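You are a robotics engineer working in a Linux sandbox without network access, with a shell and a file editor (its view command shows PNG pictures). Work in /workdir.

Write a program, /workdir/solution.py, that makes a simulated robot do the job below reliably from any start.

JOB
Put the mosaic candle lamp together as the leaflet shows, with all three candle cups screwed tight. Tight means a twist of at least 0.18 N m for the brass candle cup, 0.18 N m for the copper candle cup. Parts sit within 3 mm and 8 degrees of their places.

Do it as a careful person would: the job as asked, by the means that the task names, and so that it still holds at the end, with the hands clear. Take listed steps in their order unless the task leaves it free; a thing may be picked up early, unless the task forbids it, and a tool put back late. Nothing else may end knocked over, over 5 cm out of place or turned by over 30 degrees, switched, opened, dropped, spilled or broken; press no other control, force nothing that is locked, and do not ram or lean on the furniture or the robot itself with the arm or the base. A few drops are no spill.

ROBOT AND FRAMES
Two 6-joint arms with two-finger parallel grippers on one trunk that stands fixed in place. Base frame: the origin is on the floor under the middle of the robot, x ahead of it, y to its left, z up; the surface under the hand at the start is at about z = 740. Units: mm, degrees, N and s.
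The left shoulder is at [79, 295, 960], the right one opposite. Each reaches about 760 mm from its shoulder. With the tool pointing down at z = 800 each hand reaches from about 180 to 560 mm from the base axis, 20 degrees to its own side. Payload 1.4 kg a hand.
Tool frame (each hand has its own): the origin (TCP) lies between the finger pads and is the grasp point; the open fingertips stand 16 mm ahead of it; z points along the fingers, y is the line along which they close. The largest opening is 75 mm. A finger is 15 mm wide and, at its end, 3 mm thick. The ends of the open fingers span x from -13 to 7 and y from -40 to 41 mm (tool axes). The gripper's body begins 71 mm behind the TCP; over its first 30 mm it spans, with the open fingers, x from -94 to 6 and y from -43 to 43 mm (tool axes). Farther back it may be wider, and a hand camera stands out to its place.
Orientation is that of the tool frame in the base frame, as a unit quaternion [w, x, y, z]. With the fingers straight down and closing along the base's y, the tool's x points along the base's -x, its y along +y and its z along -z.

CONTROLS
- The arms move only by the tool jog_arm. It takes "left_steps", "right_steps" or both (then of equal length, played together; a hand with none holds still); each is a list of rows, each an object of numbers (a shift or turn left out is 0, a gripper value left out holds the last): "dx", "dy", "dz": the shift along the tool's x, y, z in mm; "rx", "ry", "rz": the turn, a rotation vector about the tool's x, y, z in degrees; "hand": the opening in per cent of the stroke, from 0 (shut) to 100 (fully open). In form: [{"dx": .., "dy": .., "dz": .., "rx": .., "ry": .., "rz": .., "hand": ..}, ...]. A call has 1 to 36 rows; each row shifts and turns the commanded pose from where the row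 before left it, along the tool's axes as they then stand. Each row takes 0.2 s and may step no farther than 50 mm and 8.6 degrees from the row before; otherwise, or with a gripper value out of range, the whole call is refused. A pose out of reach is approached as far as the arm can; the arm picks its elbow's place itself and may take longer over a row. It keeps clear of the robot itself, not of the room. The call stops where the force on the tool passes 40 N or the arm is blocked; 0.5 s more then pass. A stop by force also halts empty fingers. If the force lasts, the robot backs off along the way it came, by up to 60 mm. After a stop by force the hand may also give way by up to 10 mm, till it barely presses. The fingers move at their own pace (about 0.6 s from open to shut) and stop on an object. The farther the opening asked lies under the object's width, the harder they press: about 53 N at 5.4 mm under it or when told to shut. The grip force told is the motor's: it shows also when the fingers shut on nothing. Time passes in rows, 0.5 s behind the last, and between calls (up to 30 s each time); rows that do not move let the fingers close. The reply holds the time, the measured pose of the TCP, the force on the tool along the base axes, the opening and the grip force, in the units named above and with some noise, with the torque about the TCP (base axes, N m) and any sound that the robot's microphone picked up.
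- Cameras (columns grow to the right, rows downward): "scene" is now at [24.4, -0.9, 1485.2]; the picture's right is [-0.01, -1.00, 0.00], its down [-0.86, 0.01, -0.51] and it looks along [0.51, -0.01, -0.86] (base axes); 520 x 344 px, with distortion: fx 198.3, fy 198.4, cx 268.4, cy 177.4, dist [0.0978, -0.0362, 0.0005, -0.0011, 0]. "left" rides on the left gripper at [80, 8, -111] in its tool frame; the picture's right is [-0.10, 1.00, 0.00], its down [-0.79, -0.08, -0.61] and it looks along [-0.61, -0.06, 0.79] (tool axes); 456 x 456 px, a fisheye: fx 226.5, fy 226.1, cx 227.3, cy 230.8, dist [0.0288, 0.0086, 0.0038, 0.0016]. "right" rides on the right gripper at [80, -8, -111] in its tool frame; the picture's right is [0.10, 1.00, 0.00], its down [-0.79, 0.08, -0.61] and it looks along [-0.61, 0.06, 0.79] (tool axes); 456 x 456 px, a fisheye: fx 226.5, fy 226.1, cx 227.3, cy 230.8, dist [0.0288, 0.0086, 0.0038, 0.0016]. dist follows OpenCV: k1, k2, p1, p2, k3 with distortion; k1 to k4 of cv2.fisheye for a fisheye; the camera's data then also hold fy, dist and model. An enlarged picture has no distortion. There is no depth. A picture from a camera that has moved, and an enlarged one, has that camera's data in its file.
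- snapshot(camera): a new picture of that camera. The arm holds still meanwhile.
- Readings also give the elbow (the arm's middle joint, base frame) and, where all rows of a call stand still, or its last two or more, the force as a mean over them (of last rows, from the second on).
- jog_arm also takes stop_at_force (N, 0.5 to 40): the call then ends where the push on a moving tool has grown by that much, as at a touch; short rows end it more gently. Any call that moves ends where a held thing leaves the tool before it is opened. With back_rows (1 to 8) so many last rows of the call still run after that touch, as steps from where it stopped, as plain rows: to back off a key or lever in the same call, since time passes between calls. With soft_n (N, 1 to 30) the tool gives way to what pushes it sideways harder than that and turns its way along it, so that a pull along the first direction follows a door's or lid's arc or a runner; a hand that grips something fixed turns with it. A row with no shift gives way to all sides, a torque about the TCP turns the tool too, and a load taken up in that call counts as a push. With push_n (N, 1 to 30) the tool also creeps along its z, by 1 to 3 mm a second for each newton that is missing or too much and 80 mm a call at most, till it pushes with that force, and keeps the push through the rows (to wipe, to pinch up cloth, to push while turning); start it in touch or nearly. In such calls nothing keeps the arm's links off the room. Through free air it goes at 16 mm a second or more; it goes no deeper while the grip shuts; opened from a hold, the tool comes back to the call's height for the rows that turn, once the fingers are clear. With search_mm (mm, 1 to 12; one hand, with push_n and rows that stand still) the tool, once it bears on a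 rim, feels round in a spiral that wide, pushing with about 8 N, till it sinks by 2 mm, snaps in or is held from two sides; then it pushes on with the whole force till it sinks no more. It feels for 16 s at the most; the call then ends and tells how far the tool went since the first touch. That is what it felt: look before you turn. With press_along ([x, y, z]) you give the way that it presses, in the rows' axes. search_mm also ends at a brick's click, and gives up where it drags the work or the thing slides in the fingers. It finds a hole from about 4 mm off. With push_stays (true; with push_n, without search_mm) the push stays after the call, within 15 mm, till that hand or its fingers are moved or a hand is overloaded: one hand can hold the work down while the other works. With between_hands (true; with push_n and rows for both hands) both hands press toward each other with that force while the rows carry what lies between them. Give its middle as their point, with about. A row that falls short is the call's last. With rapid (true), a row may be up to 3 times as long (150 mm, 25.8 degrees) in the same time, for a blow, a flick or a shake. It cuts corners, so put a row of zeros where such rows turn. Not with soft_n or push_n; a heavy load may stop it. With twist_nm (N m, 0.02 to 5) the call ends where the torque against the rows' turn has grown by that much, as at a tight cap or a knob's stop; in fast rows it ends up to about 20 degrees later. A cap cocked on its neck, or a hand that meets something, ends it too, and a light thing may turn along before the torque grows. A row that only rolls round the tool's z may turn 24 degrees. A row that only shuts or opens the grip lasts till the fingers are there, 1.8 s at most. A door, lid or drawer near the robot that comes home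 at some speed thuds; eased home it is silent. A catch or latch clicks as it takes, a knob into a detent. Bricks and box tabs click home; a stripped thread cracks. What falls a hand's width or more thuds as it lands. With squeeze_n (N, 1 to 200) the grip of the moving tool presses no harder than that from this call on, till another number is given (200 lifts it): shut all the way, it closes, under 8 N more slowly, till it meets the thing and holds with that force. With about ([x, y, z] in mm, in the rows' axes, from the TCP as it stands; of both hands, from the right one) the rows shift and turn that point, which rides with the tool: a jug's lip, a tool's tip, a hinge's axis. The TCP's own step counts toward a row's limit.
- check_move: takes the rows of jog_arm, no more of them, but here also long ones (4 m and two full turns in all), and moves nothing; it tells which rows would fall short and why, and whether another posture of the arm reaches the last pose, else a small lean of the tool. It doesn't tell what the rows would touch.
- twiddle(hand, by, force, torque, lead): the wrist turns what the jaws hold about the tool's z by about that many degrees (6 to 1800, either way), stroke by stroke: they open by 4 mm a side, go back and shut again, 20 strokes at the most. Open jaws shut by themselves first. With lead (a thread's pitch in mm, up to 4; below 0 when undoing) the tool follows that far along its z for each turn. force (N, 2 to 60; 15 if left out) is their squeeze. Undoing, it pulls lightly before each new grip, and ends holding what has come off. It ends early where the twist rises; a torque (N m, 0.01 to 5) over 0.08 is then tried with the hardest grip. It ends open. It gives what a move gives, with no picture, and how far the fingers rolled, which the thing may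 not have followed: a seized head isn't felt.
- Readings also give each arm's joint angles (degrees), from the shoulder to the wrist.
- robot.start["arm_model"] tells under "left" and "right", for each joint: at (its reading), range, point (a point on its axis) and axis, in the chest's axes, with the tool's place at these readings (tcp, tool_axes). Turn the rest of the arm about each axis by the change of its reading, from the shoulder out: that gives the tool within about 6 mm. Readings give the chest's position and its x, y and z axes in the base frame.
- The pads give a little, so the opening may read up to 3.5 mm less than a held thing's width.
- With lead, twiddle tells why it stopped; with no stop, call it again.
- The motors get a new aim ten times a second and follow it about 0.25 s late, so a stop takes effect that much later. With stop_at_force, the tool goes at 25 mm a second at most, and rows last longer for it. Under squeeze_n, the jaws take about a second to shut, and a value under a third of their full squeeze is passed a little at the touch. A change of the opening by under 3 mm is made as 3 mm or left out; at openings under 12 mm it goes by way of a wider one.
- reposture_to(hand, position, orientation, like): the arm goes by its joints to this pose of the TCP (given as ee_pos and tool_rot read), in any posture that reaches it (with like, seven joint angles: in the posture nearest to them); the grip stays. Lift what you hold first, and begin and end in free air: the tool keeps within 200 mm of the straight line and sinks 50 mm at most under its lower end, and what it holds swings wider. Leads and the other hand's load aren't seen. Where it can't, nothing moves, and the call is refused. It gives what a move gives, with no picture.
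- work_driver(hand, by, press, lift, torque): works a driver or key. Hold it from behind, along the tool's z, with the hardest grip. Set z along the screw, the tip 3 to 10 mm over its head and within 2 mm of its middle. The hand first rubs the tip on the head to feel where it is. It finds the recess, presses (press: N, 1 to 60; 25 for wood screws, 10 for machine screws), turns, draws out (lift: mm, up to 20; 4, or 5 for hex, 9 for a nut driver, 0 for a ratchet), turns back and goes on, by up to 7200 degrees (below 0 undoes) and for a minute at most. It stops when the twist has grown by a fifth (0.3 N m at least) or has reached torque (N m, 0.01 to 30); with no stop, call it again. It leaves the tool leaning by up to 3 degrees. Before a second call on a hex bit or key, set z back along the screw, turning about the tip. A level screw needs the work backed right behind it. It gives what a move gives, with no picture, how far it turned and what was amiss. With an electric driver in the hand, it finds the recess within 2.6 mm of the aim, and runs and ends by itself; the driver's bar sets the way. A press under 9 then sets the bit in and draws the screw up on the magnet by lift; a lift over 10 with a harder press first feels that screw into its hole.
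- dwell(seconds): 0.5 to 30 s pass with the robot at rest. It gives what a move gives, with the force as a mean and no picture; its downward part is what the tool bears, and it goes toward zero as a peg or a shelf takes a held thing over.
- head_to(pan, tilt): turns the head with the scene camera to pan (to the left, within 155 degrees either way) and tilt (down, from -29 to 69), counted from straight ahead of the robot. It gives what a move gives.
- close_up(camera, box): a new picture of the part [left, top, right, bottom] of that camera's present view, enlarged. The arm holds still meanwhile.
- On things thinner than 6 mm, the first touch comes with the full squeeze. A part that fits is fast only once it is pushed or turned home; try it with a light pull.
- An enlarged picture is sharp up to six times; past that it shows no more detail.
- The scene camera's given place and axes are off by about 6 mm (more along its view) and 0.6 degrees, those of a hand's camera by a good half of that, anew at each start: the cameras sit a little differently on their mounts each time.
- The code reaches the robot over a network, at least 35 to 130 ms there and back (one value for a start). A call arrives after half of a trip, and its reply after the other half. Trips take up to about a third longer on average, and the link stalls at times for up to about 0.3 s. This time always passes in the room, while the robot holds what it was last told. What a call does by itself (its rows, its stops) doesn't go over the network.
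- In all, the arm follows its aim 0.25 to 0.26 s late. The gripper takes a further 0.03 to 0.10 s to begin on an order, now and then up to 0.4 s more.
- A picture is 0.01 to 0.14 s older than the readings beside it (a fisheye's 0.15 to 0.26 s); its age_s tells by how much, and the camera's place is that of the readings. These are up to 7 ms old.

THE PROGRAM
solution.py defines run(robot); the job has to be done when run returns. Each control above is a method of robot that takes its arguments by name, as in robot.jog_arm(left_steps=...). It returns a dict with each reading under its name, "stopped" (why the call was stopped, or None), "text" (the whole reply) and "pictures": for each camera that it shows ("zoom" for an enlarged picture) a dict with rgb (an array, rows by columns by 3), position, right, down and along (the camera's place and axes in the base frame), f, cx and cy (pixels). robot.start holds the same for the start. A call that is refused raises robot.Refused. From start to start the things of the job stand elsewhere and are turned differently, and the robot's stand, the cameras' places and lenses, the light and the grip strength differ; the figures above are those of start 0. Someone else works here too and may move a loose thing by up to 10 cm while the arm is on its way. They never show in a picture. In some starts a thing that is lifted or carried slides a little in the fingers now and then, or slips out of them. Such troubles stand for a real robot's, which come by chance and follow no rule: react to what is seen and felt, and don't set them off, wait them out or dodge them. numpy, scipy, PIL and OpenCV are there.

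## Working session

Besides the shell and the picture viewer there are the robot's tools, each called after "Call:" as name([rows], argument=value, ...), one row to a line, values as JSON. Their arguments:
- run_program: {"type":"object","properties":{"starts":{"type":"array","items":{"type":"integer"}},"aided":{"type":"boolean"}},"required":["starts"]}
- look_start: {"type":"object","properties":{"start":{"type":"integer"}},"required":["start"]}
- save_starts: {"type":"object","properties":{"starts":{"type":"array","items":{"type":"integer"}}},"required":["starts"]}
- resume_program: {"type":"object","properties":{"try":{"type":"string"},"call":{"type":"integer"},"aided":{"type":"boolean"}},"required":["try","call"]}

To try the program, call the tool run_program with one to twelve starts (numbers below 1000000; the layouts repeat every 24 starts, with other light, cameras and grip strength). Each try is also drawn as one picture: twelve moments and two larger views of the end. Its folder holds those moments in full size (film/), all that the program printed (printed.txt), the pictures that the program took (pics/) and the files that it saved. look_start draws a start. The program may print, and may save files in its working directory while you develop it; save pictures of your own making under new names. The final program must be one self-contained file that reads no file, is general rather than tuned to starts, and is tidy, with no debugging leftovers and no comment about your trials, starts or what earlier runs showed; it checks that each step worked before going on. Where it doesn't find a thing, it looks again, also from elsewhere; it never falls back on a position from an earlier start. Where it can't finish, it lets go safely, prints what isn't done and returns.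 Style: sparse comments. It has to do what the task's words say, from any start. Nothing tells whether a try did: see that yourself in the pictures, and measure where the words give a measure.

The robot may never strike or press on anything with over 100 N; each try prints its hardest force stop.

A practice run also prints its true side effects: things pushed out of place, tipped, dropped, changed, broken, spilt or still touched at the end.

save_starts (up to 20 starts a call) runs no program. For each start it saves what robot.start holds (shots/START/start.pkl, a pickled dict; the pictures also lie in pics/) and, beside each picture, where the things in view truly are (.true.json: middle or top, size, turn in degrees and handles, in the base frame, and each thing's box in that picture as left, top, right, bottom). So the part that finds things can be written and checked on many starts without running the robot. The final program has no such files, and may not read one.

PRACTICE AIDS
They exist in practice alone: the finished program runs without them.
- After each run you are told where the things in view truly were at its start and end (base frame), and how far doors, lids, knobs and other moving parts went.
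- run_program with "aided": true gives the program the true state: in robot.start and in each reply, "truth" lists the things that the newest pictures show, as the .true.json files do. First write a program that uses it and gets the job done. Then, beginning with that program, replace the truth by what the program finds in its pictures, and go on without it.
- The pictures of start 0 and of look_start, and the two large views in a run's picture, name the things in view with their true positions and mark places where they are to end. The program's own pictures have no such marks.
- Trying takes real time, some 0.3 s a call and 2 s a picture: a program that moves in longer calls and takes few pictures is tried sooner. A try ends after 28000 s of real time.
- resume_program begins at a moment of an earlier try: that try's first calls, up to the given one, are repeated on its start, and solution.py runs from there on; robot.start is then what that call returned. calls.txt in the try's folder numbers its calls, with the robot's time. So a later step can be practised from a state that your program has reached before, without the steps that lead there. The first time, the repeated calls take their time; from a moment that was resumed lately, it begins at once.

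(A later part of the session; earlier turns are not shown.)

View /tmp/m.png

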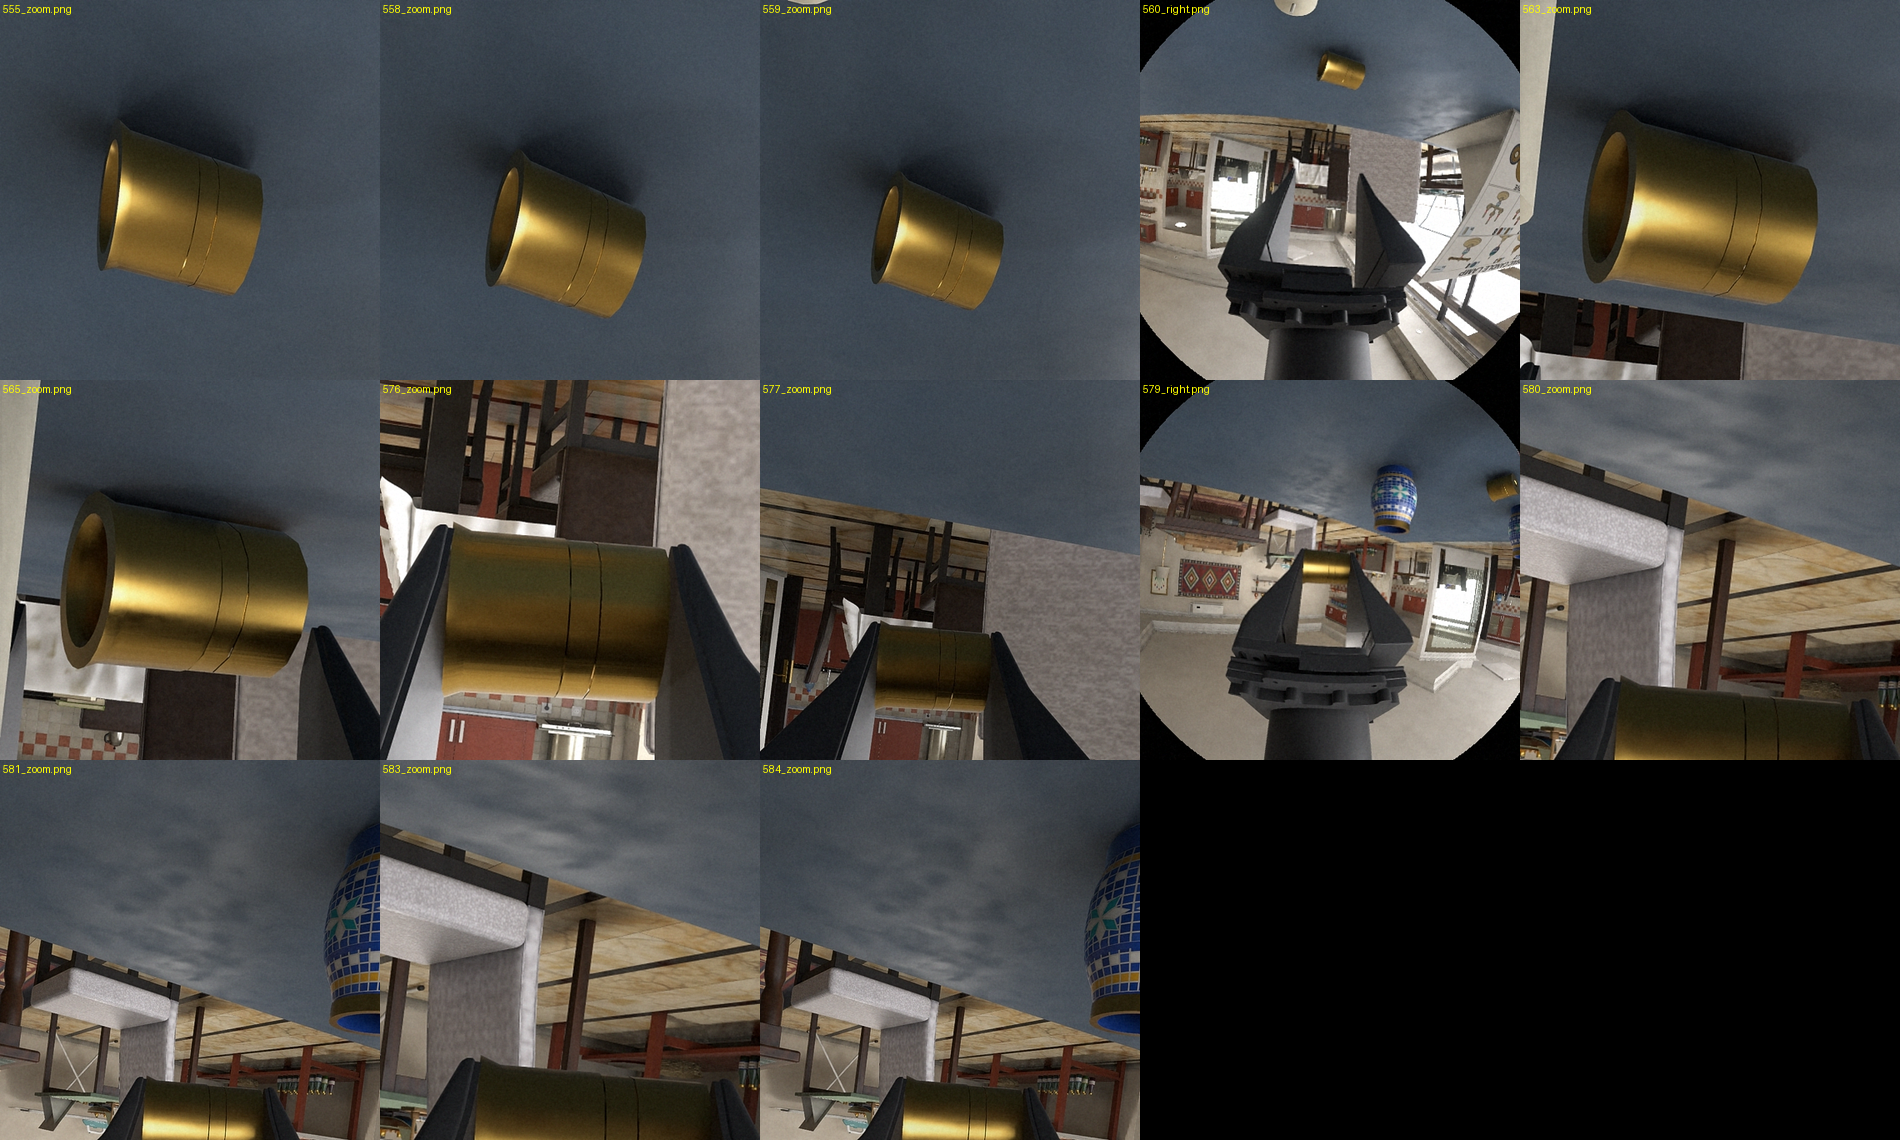

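```bash
cd /workdir; cat src/80_bench.py
```

```text
# ---------------------------------------------------------------- keeping track of the things

FAIR_MATCH, GOOD_MATCH = .38, .55
BERTH = [0, 0, 0, 0, 0, 20, 0, 20]  # widens blocks for a hand that only looks
# Poses from which the left hand may look for parts that the head does not see: x, y, heading, tilt.
LOOKOUTS = list(itertools.product((260, 340, 460, 600), (130, 330, 530), (-80, -40, 0, 40, 80), (-20, 0, 30)))


class Bench(Planner):
    """Moves the arms about in free air and keeps the places of the things up to date."""

    def __init__(self, rig):
        super().__init__(rig)
        self.missing = [Thing(rig.belief, *part) for part in PARTS]
        self.foot, self.top, self.alarms, self.stale = self.missing[0], None, [], True
        self.uncalibrated, self.lookouts_used = list(rig.arms), np.zeros((2, len(LOOKOUTS)))

    def others(self, *skip):
        groups = [solids("leaflet", T) for T in self.leaflets] + [thing.bodies for thing in self.things if thing not in skip]
        return sum(groups, [(PLATFORM, HERE)])

    def travel(self, arm, T, opening=None):
        q, room = arm.solve(T)
        if room < -3:
            raise Trouble(f"the {arm.name} arm cannot reach there")
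        if stopped := arm.sweep(self.route(arm, q, max(arm.gap, opening or 0)), opening=opening):
            raise Trouble(f"the {arm.name} arm was stopped ({stopped})")

    def park(self, arm):
        if arm.miss(parking(arm.side)) > 70:
            self.travel(arm, parking(arm.side))

    def use(self, arm):
        self.park(self.rig.arms[arm.side > 0])

    def lose(self, thing):
        self.things.remove(thing)
        self.missing.append(thing)
        thing.carrier, thing.fitted, thing.strayed, self.stale = None, False, True, True

    def gather(self, chart, region):
        """Looks for the missing parts in a chart."""
        wanted = [(thing.kind, thing.colour) for thing in self.missing]
        for part, base, seat, _ in find(chart, region, wanted, self.others()):
            thing = next(thing for thing in self.missing if (thing.kind, thing.colour) == part)
            thing.put(base, seat, 12)
            fit = Sighting([chart], thing, thing.bodies, thing.middle, self.others())
            if fit.match > .3 and fit.surprise < 2:
                fit.accept()
            self.missing.remove(thing)
            self.things.append(thing)

    def survey(self):
        """Charts the table with the head camera, and with the hands' where that is not enough."""
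        head = self.rig.head
        for arm in self.rig.arms:
            self.park(arm)
        wide = head.turn(0, 58)
        chart = Chart([head.close_up(apply(wide.T, np.array([[u - .3, v - .198, 1], [u + .3, v + .198, 1]]) * 800))
                       for v in (-.195, .185) for u in (-.575, 0, .575)])
        if self.top is None:
            self.top = chart.table_top()
            self.leaflets, self.rim = chart.leaflet(self.top), ConvexHull(on_table(*np.nonzero(self.top))[::7, :2]).equations
        for thing in self.loose() + [thing for thing in self.things if thing is self.foot and len(self.lamp()) < 2]:
            shown = chart.draw(thing.bodies) > 0
            if shown.any() and (chart.valid & (chart.draw(self.others(thing)) == 0))[shown].mean() > .6:
                fit = Sighting([chart], thing, thing.bodies, thing.middle, self.others(thing))
                if fit.match < .3 or chart.solid[shown].mean() < .5:
                    self.lose(thing)
        self.gather(chart, self.top)
        if self.missing and not self.uncalibrated:
            self.scout(chart)
        self.stale = False

    def scout(self, chart):
        """Looks for missing parts with the hands' cameras, each time from where most comes into sight that has not been seen well."""
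        cells, arms = np.s_[12::25, 12::25], self.rig.arms
        X = on_table(*np.indices(CHART_SIZE))[cells]
        need = 1.0 * ((X[..., :2] @ self.rim[:, :2].T + self.rim[:, 2]).max(-1) < 50)
        poses = np.array([[pose([x, arm.side * y, 990]) @ aimed(rad(arm.side * yaw), rad(tilt)) for x, y, yaw, tilt in LOOKOUTS] for arm in arms])
        sights = np.zeros(poses.shape[:2] + need.shape, bool)
        for a, arm in enumerate(arms):
            view = arm.blind_view()
            for k in np.flatnonzero(effort(arm, poses[a], STROKE, self.rows() + BERTH, [0]) < 5):
                M = arm.tool @ inv(poses[a, k])
                shown = view.shows(apply(M, X.reshape(-1, 3))).reshape(need.shape) & (norm(X - apply(inv(M), view.eye), axis=-1) < 520)
                sights[a, k] = morph(shown, cv2.MORPH_ERODE, disc(1))
        for _ in range(8):
            need[morph(chart.valid & (chart.draw(self.others()) == 0), cv2.MORPH_ERODE, disc(25))[cells]] /= 8
            gains = (sights * need).sum((2, 3)) / 2 ** self.lookouts_used
            a, k = np.unravel_index(gains.argmax(), gains.shape)
            need[sights[a, k]] /= 2
            self.lookouts_used[a, k] += 1
            self.use(arms[a])
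            self.travel(arms[a], poses[a, k])
            chart = Chart([arms[a].snapshot()])
            self.gather(chart, self.top | chart.table_top())
            if not self.missing:
                return

    def glance(self, arm, spot):
        """Makes sure that nothing unknown lies near the spot."""
        chart = Chart([arm.snapshot()])
        bare = self.top & chart.valid & ~morph(chart.draw(self.others()), cv2.MORPH_DILATE, disc(14))
        if 2 * (bare & chart.solid).sum() >= bare.sum():
            return
        X = on_table(*np.nonzero(morph(bare & chart.solid, cv2.MORPH_OPEN, disc(5))))
        near = norm(X[:, :2] - spot[:2], axis=1) < 170
        for alarm in self.alarms:
            near &= norm(X - alarm, axis=1) > 25
        if near.any():
            self.alarms += list(X[near][::max(1, near.sum() // 20)])
            self.stale = True
            raise Trouble("something has been moved")

    def look(self, arm, thing, riders=(), frame=None, pivot=None, tries=2):
        """Takes a close look at a thing and what rides on it, and gives its pose as seen."""
        group = [thing, *riders]
        frame, pivot = (thing.corners(), thing.middle) if frame is None else (frame, pivot)
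        turns = rad([0, -10, 10, -20, 20] if thing.lying else [0, -4, 4, -8, 8] if thing.kind == "bar" and not thing.fitted else [0])
        for attempt in range(tries):
            if attempt:
                thing.loosen(7)
            search = min(3 + 3 * np.sqrt(np.diag(thing.spread(arm.blind_view(), pivot)[1])[:3].max()), 32)
            view = arm.close_up((frame[:, None] + box_corners(-search, search)).reshape(-1, 3))
            bodies, others = [body for each in group for body in each.bodies], self.others(*group)
            fit = max((Sighting([view], thing, bodies, pivot, others, search, nudge(np.r_[np.zeros(5), turn], pivot)) for turn in turns),
                      key=lambda fit: fit.match - .01 * fit.surprise)
            if fit.match > (FAIR_MATCH if norm(fit.found[:3]) < 8 else GOOD_MATCH) and fit.count > 40 and fit.surprise < 5:
                return fit.accept()
        return None

    def sight(self, arm, thing):
        """As look, for a thing that has to be there."""
        seen = self.look(arm, thing)
        if seen is None:
            if not thing.fitted:
                self.lose(thing)
            raise Trouble(f"the {thing} is not where it was")
        return seen

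    def exposure(self, arm, thing):
        """The share of a thing's outline that other things do not hide from the hand's camera."""
        view = arm.blind_view()
        return len(outline(view, thing.bodies, self.others(thing))) / max(len(outline(view, thing.bodies)), 1)

    def lies_as_thought(self, arm, thing):
        """Checks which way up a part lies, which the head does not show well, and puts that right."""
        kind, others, reversible = thing.kind, self.others(thing), thing.kind in ("ball", "column")

        def best(poses, margin, tilt):
            view = arm.close_up(thing.corners(margin))
            fits = [Fit([view], solids(kind, T), thing.middle, (4, 4, 1 + 8 * tilt, tilt, tilt, .2), 8, others) for T in poses]
            k = np.argmax([fit.match for fit in fits])
            return fits[k].match, fits[k].M @ poses[k]

        flipped = nudge(np.r_[np.zeros(5), np.pi], thing.middle) @ thing.T if thing.lying else thing.T @ up(HEIGHT[kind]) @ spin(0, np.pi)
        match, T = best([thing.T] if reversible else [thing.T, flipped], 8, .01)
        if match < .62:
            match, T = best([pose([*thing.middle[:2], TABLE]) @ spin(2, turn) @ resting(kind, pitch)
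                             for pitch in range(0, 91 if reversible else 181, 15)
                             for turn in np.linspace(0, 2 * np.pi, int(22 * np.sin(rad(pitch))) + 1, endpoint=False)], 1.3 * HEIGHT[kind] + 10, .2)
            match -= .13
        if match < .62 or T[:3, 2] @ thing.T[:3, 2] > .97:
            return True
        thing.lay(T)
        return False

    def in_hand(self, arm):
        """Measures how the load sits between the fingers; tells whether it was seen there."""
        thing, tool = arm.load, arm.tool
        axes, pads = np.kron(np.eye(2), tool[:3, :3]), apply(tool, [0, 0, 6])
        turns = [np.zeros(3), *(rad(a) * tool[:3, 1] for a in (-40, -20, 20, 40)), *(rad(a) * EZ for a in (-18, 18))]
        slips = [up(-drop) @ nudge(np.r_[0, 0, 0, turn], pads) for drop in (0, 15, 30) for turn in turns]
        for slide, guesses in ((3, slips[:1]), (10, slips)) if arm.gap > 4 else ():
            view = arm.close_up(np.vstack([apply(slip, thing.corners(slide + 2)) for slip in guesses[::len(turns)]]))
            doubt = axes @ np.diag(np.square([slide, 1.5, slide, slide / 100, slide / 50, slide / 100])) @ axes.T
            fit = max((Fit([view], solids(thing.kind, slip @ thing.T), pads, doubt, slide + 1) for slip in guesses),
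                      key=lambda fit: fit.match * (fit.count > 40))
            if fit.match > GOOD_MATCH:
                thing.seat = inv(tool) @ fit.M @ fit.bodies[0][1]
                return True
        return False

    def square_rod(self, doubt=np.inf):
        """Measures how the square part of the rod is turned; doubt is how many degrees the belief may be off."""
        foot, offs = self.foot, np.arange(-45, 45)
        turns, scores = heading(foot.T[:3, 0]) + rad(offs), -(offs / doubt) ** 2 / 20
        for arm, yaws in itertools.product(self.nearest_arms(foot), (range(-30, 31, 15), (-75, -60, 60, 75), (-120, -90, 90, 120))):
            if self.viewpoint([arm], foot, yaws, [15, 30, 45, 60], [120, 160, 200, 240]):
                seen = self.sight(arm, foot)
                scores += rod_scores(arm.close_up(apply(seen, box_corners([-12, -12, 82], [12, 12, 146]))), seen[:3, 3], turns)
                best = scores.argmax()
                self.rig.belief.reset(foot.slot[2:], turns[best], .01)
                if scores[best] > scores[np.abs(wrap(offs - offs[best], 90)) > 6].max() + .15:
                    return

    def nearest_arms(self, thing):
        return sorted(self.rig.arms, key=lambda arm: norm(thing.middle - shoulder(arm.side)))

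    def viewpoint(self, arms, thing, yaws, tilts, heights):
        """Takes the first of the arms that can get there to a safe pose from which its camera shows the thing."""
        poses = np.array([pose([*thing.middle[:2], thing.T[2, 3] + height]) @ spin(2, rad(yaw)) @ pose([back, 0, 0]) @ aimed(0, rad(tilt))
                          for yaw in yaws for tilt in tilts for height in heights
                          for back in [100 - (height + 100) * np.tan(rad(min(tilt + 25, 55)))]])
        for arm in arms:
            costs = effort(arm, poses, 60, self.rows() + BERTH, [0], 2)
            if costs.min() < NEVER:
                self.use(arm)
                self.travel(arm, poses[costs.argmin()], 60)
                return arm
        return None

    def calibrate(self, arm):
        """Looks at a few things from several postures, to learn how arm and camera are off."""
        marks = sorted((thing for thing in self.loose() if thing.kind not in ("cup", "bar")),
                       key=lambda thing: norm(thing.middle[:2] - [430, 250 * arm.side]))
        for yaw, tilt in ((0, 0), (-80, -22), (80, -22), (0, 45), (80, 20), (-80, 20)):
            if any(self.viewpoint([arm], mark, [yaw - 15, yaw, yaw + 15], [tilt], [150, 190]) for mark in marks[:4]):
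                if not yaw and not tilt:
                    Fingers(arm).learn(arm)
                view = arm.blind_view()
                shown = [thing for thing in marks if view.shows(thing.corners(10), 50).all() and self.exposure(arm, thing) > .7]
                for thing in sorted(shown, key=lambda thing: norm(thing.middle - view.eye))[:3]:
                    if self.look(arm, thing) is None:
                        marks.remove(thing)
                        self.lose(thing)
```

```bash
cd /workdir; cat src/85_hands.py
```

```text
# ---------------------------------------------------------------- picking up, setting down and sliding

SQUEEZE = {"shade": 25, "candle": 15}
STUCK = 9  # N of pull: more than any one part weighs


def righted(tool, thing, goal):
    """The tool pose, near the planned one, that brings the held part to the goal."""
    T, axis = tool @ thing.seat, goal[:3, 2]
    if abs(axis[2]) < .9:
        axis = apply(spin(2, heading(T[:3, 2]) - heading(axis)), axis)
    turn = nudge(np.r_[np.zeros(3), swing(T[:3, 2], axis)], np.zeros(3))
    if thing.kind == "bar":
        turn = spin(2, wrap(heading(goal[:3, 0]) - heading((turn @ T)[:3, 0]), np.pi)) @ turn
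    middle = [0, 0, HEIGHT[thing.kind] / 2]
    return pose(apply(goal, middle) - apply(turn @ T, middle)) @ turn @ tool


class Hands(Bench):
    def hover(self, arm, T, opening):
        """Goes to a pose from which the hand will work straight down, and notes the way back."""
        self.travel(arm, T, None if arm.load else opening)
        arm.way_out = T[2, 3], opening

    def go(self, arm, T):
        if stopped := arm.line(T, rest=2):
            raise Trouble(f"the {arm.name} hand was stopped ({stopped})")
        arm.settle(T, 3, 2)

    def draw_up(self, arm, height):
        """Lifts the hand. A load that sticks to the lamp is lowered again and let go."""
        aim, count = arm.aim, int(height / 12) + 1 if arm.load and arm.load.raised else 1
        for _ in range(count):
            arm.shift(arm.tool, up(height / count) @ arm.tool, pace=14, rest=2)
            if arm.load and arm.load.raised and arm.push < -STUCK:
                arm.play(between(arm.aim, aim, np.linspace(0, 1, 9)), rest=2)
                self.lose(arm.load)
                self.let_go(arm)
                raise Trouble("a part sticks to the lamp")

    def rise(self, arm):
        height = arm.way_out[0] - arm.tool[2, 3]
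        if height > 8:
            self.draw_up(arm, height)
        arm.way_out = 0, arm.way_out[1]

    def let_go(self, arm):
        arm.fingers(arm.way_out[1], rest=3)
        arm.load = None
        self.rise(arm)

    def roomy(self, thing, move, tool):
        rows = self.rows([thing], self.things)
        return effort(move.arm, tool[None], move.grip.opening, rows, [0, 25])[0] < NEVER

    def take(self, thing, move):
        """Closes the hand on a part."""
        arm, grip, lift = move.arm, move.grip, lifts_for(thing.kind)[-1]
        thing.grips_tried[arm.name, grip.key] += 1
        self.use(arm)
        self.hover(arm, up(lift) @ thing.T @ move.hold, grip.opening)
        if (thing.lying or thing.strayed) and thing.kind not in ("foot", "bar") and not self.lies_as_thought(arm, thing):
            raise Trouble(f"the {thing} lies otherwise than it seemed")
        seen = self.sight(arm, thing)
        self.glance(arm, thing.middle)
        if not self.roomy(thing, move, thing.T @ move.hold):
            raise Trouble(f"there is less room round the {thing} than it seemed")
        above = thing.corners()[:, 2].max() + 24 - (seen @ move.hold)[2, 3]
        for height in [above] * int(above < lift - 15) + [10]:
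            self.go(arm, up(height) @ seen @ move.hold)
            seen = self.sight(arm, thing) if self.exposure(arm, thing) > .35 else seen
        arm.settle(up(8) @ seen @ move.hold, 2)
        if arm.lower(seen @ move.hold, 4) > 5:
            raise Trouble(f"the hand does not get down to the {thing}")
        arm.slack = inv(arm.read) @ arm.aim
        arm.fingers(0, squeeze_n=SQUEEZE.get(thing.kind, 200), rest=4)
        if not grip.width - 7 < arm.gap < grip.width + (9 if thing.lying else 3):
            thing.loosen(4)
            raise Trouble(f"the hand missed the {thing}")
        arm.width = arm.gap
        return seen

    def pick(self, thing, move):
        arm, seen = move.arm, self.take(thing, move)
        seat = inv(arm.tool) @ seen
        thing.carrier, thing.seat = arm, pose(-apply(seat, [0, 0, HEIGHT[thing.kind] / 2]) * EY) @ seat
        arm.load, arm.picked_at, arm.fumbles = thing, arm.tool, 0
        self.rise(arm)
        self.check_load(arm)

    def check_load(self, arm):
        thing = arm.load
        if not self.in_hand(arm):
            raise Trouble(f"the {thing} has slipped")

    def placing(self, thing, move, goal):
        place = righted(move.place, thing, goal)
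        if not self.roomy(thing, move, up(2) @ place):
            raise Trouble(f"the {thing} sits badly in the hand")
        return place

    def set_down(self, thing, move):
        arm, goal = move.arm, move.goal
        self.hover(arm, up(100) @ self.placing(thing, move, goal), move.grip.opening)
        self.glance(arm, goal[:3, 3])
        self.check_load(arm)
        self.go(arm, up(18) @ self.placing(thing, move, goal))
        self.check_load(arm)
        place = self.placing(thing, move, goal)
        arm.settle(up(14) @ place, 1.5)
        if arm.lower(up(-6) @ place) > 12:
            raise Trouble(f"something is in the way of the {thing}")
        seat = resting(thing.kind, min(PITCHES[thing.kind], key=lambda pitch: abs(pitch - lean(goal))))
        thing.put(pose(thing.middle) @ spin(2, heading(thing.T[:3, 0 if goal[2, 2] > .9 else 2])), seat)
        self.let_go(arm)
        self.sight(arm, thing)

    def back_off(self, arm):
        """Draws a hand up out of a step that has gone wrong, and sees whether it has lost its load."""
        if arm.load is None and arm.way_out[0]:
            self.let_go(arm)
        self.rise(arm)
        if arm.load:
            arm.fingers(0, rest=5)
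        if arm.load and arm.gap < 4:
            print(f"The {arm.load} has fallen out of the hand.")
            self.lose(arm.load)
            arm.load = None

    def unload(self, arm):
        """Sets the load down at a free place or, failing that, by feel where it came from."""
        thing, arm.fumbles = arm.load, arm.fumbles + 1
        move = arm.fumbles < 3 and self.in_hand(arm) and self.carry(thing)
        if move:
            return self.set_down(thing, move)
        self.hover(arm, up(110) @ arm.picked_at, min(arm.gap + 14, STROKE))
        self.go(arm, up(50) @ arm.picked_at)
        arm.lower(up(-4) @ arm.picked_at)
        self.lose(thing)
        self.let_go(arm)

    def slide(self, thing, move):
        """Drags a part over the table, and gives the jaws' gap. The hand bears most of the foot's weight, or it would tip."""
        self.take(thing, move)
        arm, at = move.arm, move.arm.tool
        seat, level, share = inv(at) @ thing.T, at[2, 3], 13 if thing is self.foot else 0
        path = [T for a, b in zip([at, *move.place], move.place) for T in between(a, b, [.5, 1])]
        try:
            for T in [at] * 5 + path + path[-1:] * 4:
                rise = arm.tool[2, 3] - level
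                ease = np.clip((arm.push + share) / 2, -3, np.clip(6 - rise, 0, 4)) if share else -np.clip(rise - 1, 0, 2) * (arm.push < 3)
                start = between(up(level - at[2, 3]) @ at, up(-rise) @ arm.tool, .3)
                if arm.shift(start, up(level + ease - T[2, 3]) @ T, pace=7, rest=0) or arm.miss(T) > 60 or arm.gap < arm.width - 5:
                    raise Trouble(f"the {thing} does not slide")
                at = T
        finally:
            flat = pose(((arm.tool - at) @ seat)[:3, 3] * [1, 1, 0]) @ at
            for T in between(arm.aim, arm.reading_at(flat) @ arm.slack, np.linspace(.1, 1, 10)):
                if arm.play([T]) or arm.push > 0:
                    break
            T, gap = arm.tool @ seat, arm.gap
            if thing is self.foot:
                T = T @ spin(2, wrap(heading(arm.tool[:3, 1]) - heading(T[:3, 0]), np.pi / 2))
            thing.put(T, doubt=4)
            self.let_go(arm)
        self.sight(arm, thing)
        return gap

    def push(self, thing, move):
        """Pushes a part aside with shut fingertips and backs out the same way; then it has to be found anew."""
        arm, middle, track = move.arm, thing.middle, []
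        thing.grips_tried[arm.name, move.grip.key] += 1
        self.use(arm)
        self.hover(arm, up(100) @ move.place[0], 0)
        self.glance(arm, middle)
        self.go(arm, up(40) @ move.place[0])
        if self.look(arm, thing) is not None and norm(thing.middle - middle) > 6:
            raise Trouble(f"the {thing} is not quite where it seemed")
        try:
            for T in move.place:
                track.append(arm.tool)
                if arm.line(T, pace=7, rest=2) or arm.miss(T) > 25:
                    break
                arm.settle(T, 3, 1)
        finally:
            for T in track[::-1]:
                arm.line(T, pace=14)
            self.lose(thing)
        raise Trouble(f"the {thing} has been pushed aside")
```

```bash
cd /workdir; cat src/90_job.py
```

```text
# ---------------------------------------------------------------- the job

TIGHT = .38  # N m over the wrist's own friction: twice what is asked, as the reading is rough
THREAD = 3.2  # how far over its seat a cup rests before it is turned
BAR_PLAY = 5.3  # degrees that the bar can turn either way on the square rod


class Job(Hands):
    def __init__(self, rig):
        super().__init__(rig)
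        self.bar = next(thing for thing in self.missing if thing.kind == "bar")
        self.stacks, self.done, self.slack_cup = {side: [] for side in (1, 0, -1)}, 0, None

    def fetch(self, thing, target=None, entry=None, keep_out=(), depth=0):
        """Gets a part into the right hand for the target, or else out of the way."""
        for _ in range(10):
            move = self.carry(thing, target, entry, keep_out)
            if move is None:
                blockers, space = self.crowding(thing)
                if blockers and depth < 3:
                    for other in blockers:
                        self.fetch(other, keep_out=[*keep_out, space], depth=depth + 1)
                elif depth < 4:
                    self.haul(thing, depth)
                else:
                    break
            else:
                self.pick(thing, move)
                if move.final:
                    return move
                self.set_down(thing, move)
                if target is None:
                    return None
        raise Trouble(f"no way to move the {thing}")

    def haul(self, thing, depth=0):
        """Clears a way for a part, and slides or pushes it."""
        drag = {"foot": self.drag_foot, "bar": self.drag_bar, "pan": self.drag_pan}.get(thing.kind)
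        for plan, act in [(drag, self.slide)] * bool(drag) + [(self.push_part, self.push)] * (thing is not self.foot):
            for _ in range(8):
                move, blockers, space = plan(thing)
                if move is None:
                    break
                if thing is self.foot:
                    self.site = move.goal
                    blockers += [other for other in self.trapped() if other not in blockers]
                if not blockers:
                    return act(thing, move)
                for other in blockers:
                    self.fetch(other, keep_out=[space], depth=depth + 1)
        raise Trouble(f"no way to slide the {thing}")

    def site_foot(self):
        """Brings the foot to where both arms reach the whole lamp."""
        if self.foot in self.missing:
            self.stale = True
            raise Trouble("the foot is not to be seen")
        self.site = self.foot.T
        self.square_rod()
        for _ in range(3):
            on_flats = self.haul(self.foot) < 8.7
            self.square_rod(4 if on_flats else np.inf)
            if awkwardness(self.foot.T) < awkwardness(self.site) + 3:
                break
        self.site, self.foot.fitted = self.foot.T, True

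    def anchor(self, side):
        return self.bar if side else self.foot

    def seat_for(self, side, z):
        """A place on the lamp, in its anchor's frame."""
        if side:
            return pose([np.sign(self.bar.T[1, 0]) * side * ARM_REACH, 0, z - self.bar.seat[2, 3]])
        return inv(self.foot.T) @ across(self.foot.T) @ up(z)

    def look_at_lamp(self, arm, side, top, tries=2):
        anchor = self.anchor(side)
        T = anchor.T @ self.seat_for(side, 0)
        low = [-34, -34, min(top - 30, 114 if side else 159)] if side or len(self.stacks[0]) > 3 else [-66, -66, 0]
        frame = np.vstack([apply(T, box_corners(low, np.abs(low))[::2]), apply(T, box_corners([-15, -15, top], [15, 15, top]))])
        return self.look(arm, anchor, self.stacks[side], frame, apply(T, [0, 0, top]), tries)

    def inspect(self, arm, thing, side, z):
        """A part's pose as it is seen on the lamp, and that pose counted from its seat."""
        anchor, (low, high) = self.anchor(side), EXTENT[thing.kind]
        home, below = anchor.T @ self.seat_for(side, z), [each for each in (anchor, *self.stacks[side]) if each is not thing]
        view = arm.close_up(apply(home, box_corners(np.minimum(low, -30) * [1, 1, .3] - 8, np.maximum(high, 30) + 8)))
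        plays, doubt, rod = [HERE], (1.5, 1.5, 1, .003, .003, .002), anchor.T[:3, 3]
        if side:
            # The bar has play on the rod: it swings and see-saws.
            hinge, doubt = unit(np.cross(EZ, home[:3, 3] - rod)), (2, 2, 3, .02, .02, .02)
            plays = [nudge(np.r_[0, 0, 0, rad(dip * hinge + turn * EZ)], rod) for dip in (0, 2.5, 5) for turn in (0, -3, 3)]
        bases = [Fit([view], [(shape, play @ T) for each in below for shape, T in each.bodies], home[:3, 3], doubt, 7,
                     self.others(thing, *below), solids(thing.kind, play @ home)) for play in plays]
        best = np.argmax([base.match for base in bases])
        home = bases[best].M @ plays[best] @ home
        fit = max((Fit([view], solids(thing.kind, T), home[:3, 3], (2, 2, 3, .04, .04, .05), 4, self.others(thing))
                   for T in (thing.T, *up(np.array([0, 5, 10, 16])) @ home)), key=lambda fit: fit.match)
        seen = fit.M @ fit.bodies[0][1]
        return (seen, inv(home) @ seen) if min(bases[best].match, fit.match) > .5 and fit.count > 35 else (None, None)

    def confirm(self, thing, side, z, arm=None):
        """Looks, from other places too if need be, whether a part sits where it belongs."""
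        anchor, perch = self.anchor(side), None
        thing.carrier, thing.seat = anchor, self.seat_for(side, z)
        for yaws in [()] * bool(arm) + [(-15, 0, 15), (45, 60, 75), (-45, -60, -75)]:
            if yaws:
                arm = self.viewpoint(self.nearest_arms(thing), thing, yaws, [0, 15, 30], [90, 120, 150, 180])
            if arm:
                self.look_at_lamp(arm, side, z + HEIGHT[thing.kind])
                seen, off = self.inspect(arm, thing, side, z)
                if seen is not None:
                    if norm(off[:2, 3]) < 3.5 and off[2, 3] < 3.5 + THREAD * (thing.kind == "cup") and lean(off) < 7:
                        return self.enrol(thing, side, z, seen)
                    perch = seen
        if perch is None:
            self.lose(thing)
        else:
            thing.lay(perch)
            thing.bound_for = side, z
        raise Trouble(f"the {thing} is not in its place")

    def enrol(self, thing, side, z, seen):
        thing.fitted, thing.bound_for = True, None
        if thing is self.bar:
            thing.put(seen, up(z), 1.5)
        else:
            self.stacks[side].append(thing)
        if thing.kind == "cup":
            self.slack_cup = thing
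        else:
            self.done += 1

    def aside(self, arm, tool, points):
        """The pose nearest to the given one from which the load does not hide the points."""
        view, rows = arm.blind_view(), self.rows()
        shifts = np.array([(x, y, 0) for x in range(-72, 73, 8) for y in range(-72, 73, 8)])
        for T in pose(shifts[np.argsort(norm(shifts, axis=1))]) @ tool:
            X = apply(arm.tool @ inv(T), points)
            if (view.shows(X).all() and not any(hides(shape, apply(inv(P), X), apply(inv(P), view.eye)).any() for shape, P in arm.load.bodies)
                    and effort(arm, T[None], arm.gap, rows, [0])[0] < NEVER
                    and clearance(carried(SKIN[arm.load.kind], T[None] @ arm.load.seat), rows)[0] > 4):
                return T
        return tool

    def seek(self, arm):
        """Feels round for the hole, and follows it down."""
        down = -arm.read[2, :3]
        arm.play([], rest=3, push_n=3, search_mm=4, press_along=[float(d) for d in down])

    def present(self, thing, move, side, z, top):
        """Brings the held part over its place, and finds the lamp anew: a touch may have swung the bar."""
        arm, anchor, seat, entry = move.arm, self.anchor(side), self.seat_for(side, z), top - z
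        mouth = apply(anchor.T @ seat @ up(entry), box_corners([-9, -9, -6], [9, 9, 0]))
        self.hover(arm, self.aside(arm, up(entry + 22) @ self.placing(thing, move, anchor.T @ seat), mouth), move.grip.opening)
        self.check_load(arm)
        if self.look_at_lamp(arm, side, top) is None:
            self.stale = True
            raise Trouble("the lamp is not where it was")
        self.go(arm, up(entry + 20) @ self.placing(thing, move, anchor.T @ seat))

    def line_up(self, thing, move, side, z, top):
        """Centres the held part just over the rod or stud; gives the tool's pose at which it would be home."""
        arm, anchor, seat = move.arm, self.anchor(side), self.seat_for(side, z)
        place = righted(move.place, thing, anchor.T @ seat)
        for _ in range(3):
            arm.settle(up(top - z + 12) @ place, 1.5)
            seen = self.look_at_lamp(arm, side, top, 1)
            self.check_load(arm)
            home = (anchor.T if seen is None else seen) @ seat
            place = righted(move.place, thing, home)
            if norm((thing.T - home)[:2, 3]) < 1.5:
                break
        return place

    def thread_on(self, arm, place, entry):
        """Lowers a part over the rod or stud, or into its cup; tells whether it got home."""
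        left = arm.lower(up(entry - 6) @ place, 2) + entry - 6
        for attempt in range(4):
            if left < entry - 3:
                left = arm.lower(up(-5) @ place, 4, .3) - 5
            elif attempt:
                break
            if arm.load is self.bar and 5 < left < 16:
                place, left = self.key_bar(arm, place, left)
            if left < 3 + .6 * attempt:
                return True
            self.seek(arm)
            left = (arm.tool - place)[2, 3]
        return False

    def key_bar(self, arm, place, rest):
        """Turns the bar to and fro on the rod's shoulder till its square hole takes."""
        for angle in rad([6, -6, 12, -12, 18, -18, 24, -24, 0]):
            turned = nudge(np.r_[np.zeros(5), angle], self.foot.middle) @ place
            arm.settle(up(rest + 2) @ turned, 1.5, 3)
            left = arm.lower(up(-5) @ turned, 3, .3) - 5
            if left < rest - 3:
                self.rig.belief.x[self.foot.slot[2]] += angle
                break
        return turned, left

    def set_on_stud(self, arm, place, side, z):
        """Lowers a cup onto its thread. The bar tips under a push, so only a look tells whether it has entered."""
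        arm.lower(up(1) @ place, 2)
        for attempt in range(2):
            if attempt:
                self.seek(arm)
            seen, off = self.inspect(arm, arm.load, side, z)
            if seen is None or norm(off[:2, 3]) > 3.5:
                break
            if off[2, 3] < THREAD + 2.5 and norm(off[:2, 3]) < 2.5:
                return True
        return False

    def step(self, kind, colour, side, z, top):
        for thing in self.missing:
            if thing.bound_for == (side, z):
                thing.bound_for = None
                self.missing.remove(thing)
                self.things.append(thing)
                return self.confirm(thing, side, z)
        for thing in self.trapped() if kind == "bar" else ():
            self.fetch(thing)
        choice = [thing for thing in self.loose() if (thing.kind, thing.colour) == (kind, colour)]
        if not choice:
            self.stale = True
            raise Trouble(f"no {colour} {kind} is to be seen")
        thing = max(choice, key=lambda thing: (thing.raised, side * thing.T[1, 3]))
        move = self.fetch(thing, self.anchor(side).T @ self.seat_for(side, z), top - z + 22)
        arm, thing.bound_for = move.arm, (side, z)
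        for attempt in range(4):
            self.anchor(side).loosen(4 if attempt else 1.5)
            self.present(thing, move, side, z, top)
            place = self.line_up(thing, move, side, z, top)
            if self.set_on_stud(arm, place, side, z) if kind == "cup" else self.thread_on(arm, place, top - z):
                break
            self.draw_up(arm, max(0, top - z + 12 - (arm.tool - place)[2, 3]))
        else:
            raise Trouble(f"the {thing} does not go on")
        thing.carrier, thing.seat, thing.bound_for = self.anchor(side), self.seat_for(side, z), None
        self.let_go(arm)
        self.confirm(thing, side, z, arm)

    def widest_stroke(self, cup):
        """The arm that can turn the cup farthest in one go, and the headings from and to which."""
        yaws, rows, best = np.arange(-176, 177, 4.0), self.rows([cup], self.lamp()), (0, None, 0, 0)
        poses = cup.T @ up(28) @ spin(2, -heading(cup.T[:3, 0])) @ aimed(rad(yaws), 0)
        for arm in self.nearest_arms(cup):
            q, room = arm.solve(poses)
            free = (effort(arm, poses, 42, rows, [0, 35]) < NEVER) & (room > 3) & (np.abs(q[:, 5]) < Q_HIGH[5] - rad(8))
            for usable, run in itertools.groupby(zip(free, yaws), lambda each: each[0]):
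                run = [yaw for _, yaw in run]
                if usable and run[-1] - run[0] > best[0] + 20:
                    best = run[-1] - run[0], arm, run[-1], run[0]
        if best[1] is None:
            raise Trouble(f"no room to turn the {cup}")
        return best[1:]

    def tighten(self, arm, T):
        """Twists with the hardest grip; gives the torque that the cup bore, and how far the hand has turned."""
        arm.roll(T, 8, rest=3)
        idle, turned = arm.reading("ft_torque")[2], 8
        arm.fingers(0, squeeze_n=200, rest=4)
        while True:
            arm.roll(T @ spin(2, rad(turned)), 5, rest=3)
            torque, turned = arm.reading("ft_torque")[2] - idle, turned + 5
            if torque > TIGHT or torque < (turned - 13) * .008 or turned > 50:
                return torque, turned

    def square_bar(self, arm, T):
        """Tightening swings the bar to the end of its play; this swings it back by the cup at T."""
        turn = nudge(np.r_[np.zeros(5), rad(BAR_PLAY)], self.foot.middle)
        arm.fingers(0, squeeze_n=12, rest=4)
        arm.settle(turn @ T)
        self.bar.put(turn @ self.bar.T, self.bar.seat, 1.5)

    def screw(self, cup, side, z):
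        """Runs a cup down with a light grip, which slips when it is home, and then tightens it."""
        arm, first, last = self.widest_stroke(cup)
        self.use(arm)
        self.hover(arm, pose(cup.T[:3, 3] + 63 * EZ) @ aimed(rad(first), 0), 42)
        torque, total = 0, 0
        while total < 2600:
            self.anchor(side).loosen(2)
            self.look_at_lamp(arm, side, z + HEIGHT["cup"])
            seen, off = self.inspect(arm, cup, side, z)
            if seen is None:
                raise Trouble(f"the {cup} is not to be seen on its stud")
            T, turned = pose([*seen[:2, 3], TABLE + z + 28]) @ aimed(rad(first), 0), 0
            arm.settle(T, 2, 3)
            if torque > TIGHT:
                if off[2, 3] > 2:
                    raise Trouble(f"the {cup} binds before it is home")
                print(f"The {cup} is tight at {torque:.2f} N m.")
                if side < 0:
                    self.square_bar(arm, T)
                self.slack_cup, self.done = None, self.done + 1
                return self.let_go(arm)
            if off[2, 3] < .8 or total > 1000:
                torque, turned = self.tighten(arm, T)
            if torque <= TIGHT:
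                arm.fingers(0, squeeze_n=12, rest=4)
                if arm.gap < 20 or arm.roll(T @ spin(2, rad(turned)), first - last - turned, 1.5):
                    raise Trouble(f"the {cup} does not turn")
                total, turned = total + first - last, first - last
            arm.fingers(42, rest=2)
            arm.roll(T @ spin(2, rad(turned)), -turned, -1.5 * (torque <= TIGHT), rest=2)
        raise Trouble(f"the {cup} does not get tight")

    def advance(self):
        for arm in self.rig.arms:
            self.back_off(arm)
        loaded = [arm for arm in self.rig.arms if arm.load]
        if self.stale:
            self.survey()
        elif loaded:
            self.unload(loaded[0])
        elif self.uncalibrated:
            self.calibrate(self.uncalibrated[0])
            del self.uncalibrated[0]
            self.stale = self.stale or bool(self.missing and not self.uncalibrated)
        elif not self.foot.fitted:
            self.site_foot()
        elif self.slack_cup:
            self.screw(self.slack_cup, *STEPS[self.done][2:4])
        else:
            self.step(*STEPS[self.done])

    def assemble(self):
        """Works through the leaflet; whatever goes wrong is tidied up, looked at anew and tried again."""
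        setbacks = collections.Counter()
        while self.done < len(STEPS):
            try:
                self.advance()
            except MISHAPS as trouble:
                stage = self.done, self.foot.fitted
                setbacks[stage] += 1
                if setbacks[stage] > 15:
                    raise
                print(f"Trying again: {trouble}.")

    def withdraw(self):
        for arm in self.rig.arms * 3:
            with contextlib.suppress(*MISHAPS):
                self.back_off(arm)
                if arm.load:
                    self.unload(arm)
                self.park(arm)


def run(robot):
    job = Job(Rig(robot))
    try:
        job.assemble()
        print("The lamp is put together and its three cups are tight.")
    except MISHAPS as trouble:
        print(f"Stopped: {trouble}. Not done:", ", ".join(f"{colour} {kind}" for kind, colour, *_ in STEPS[job.done:]))
    job.withdraw()
```

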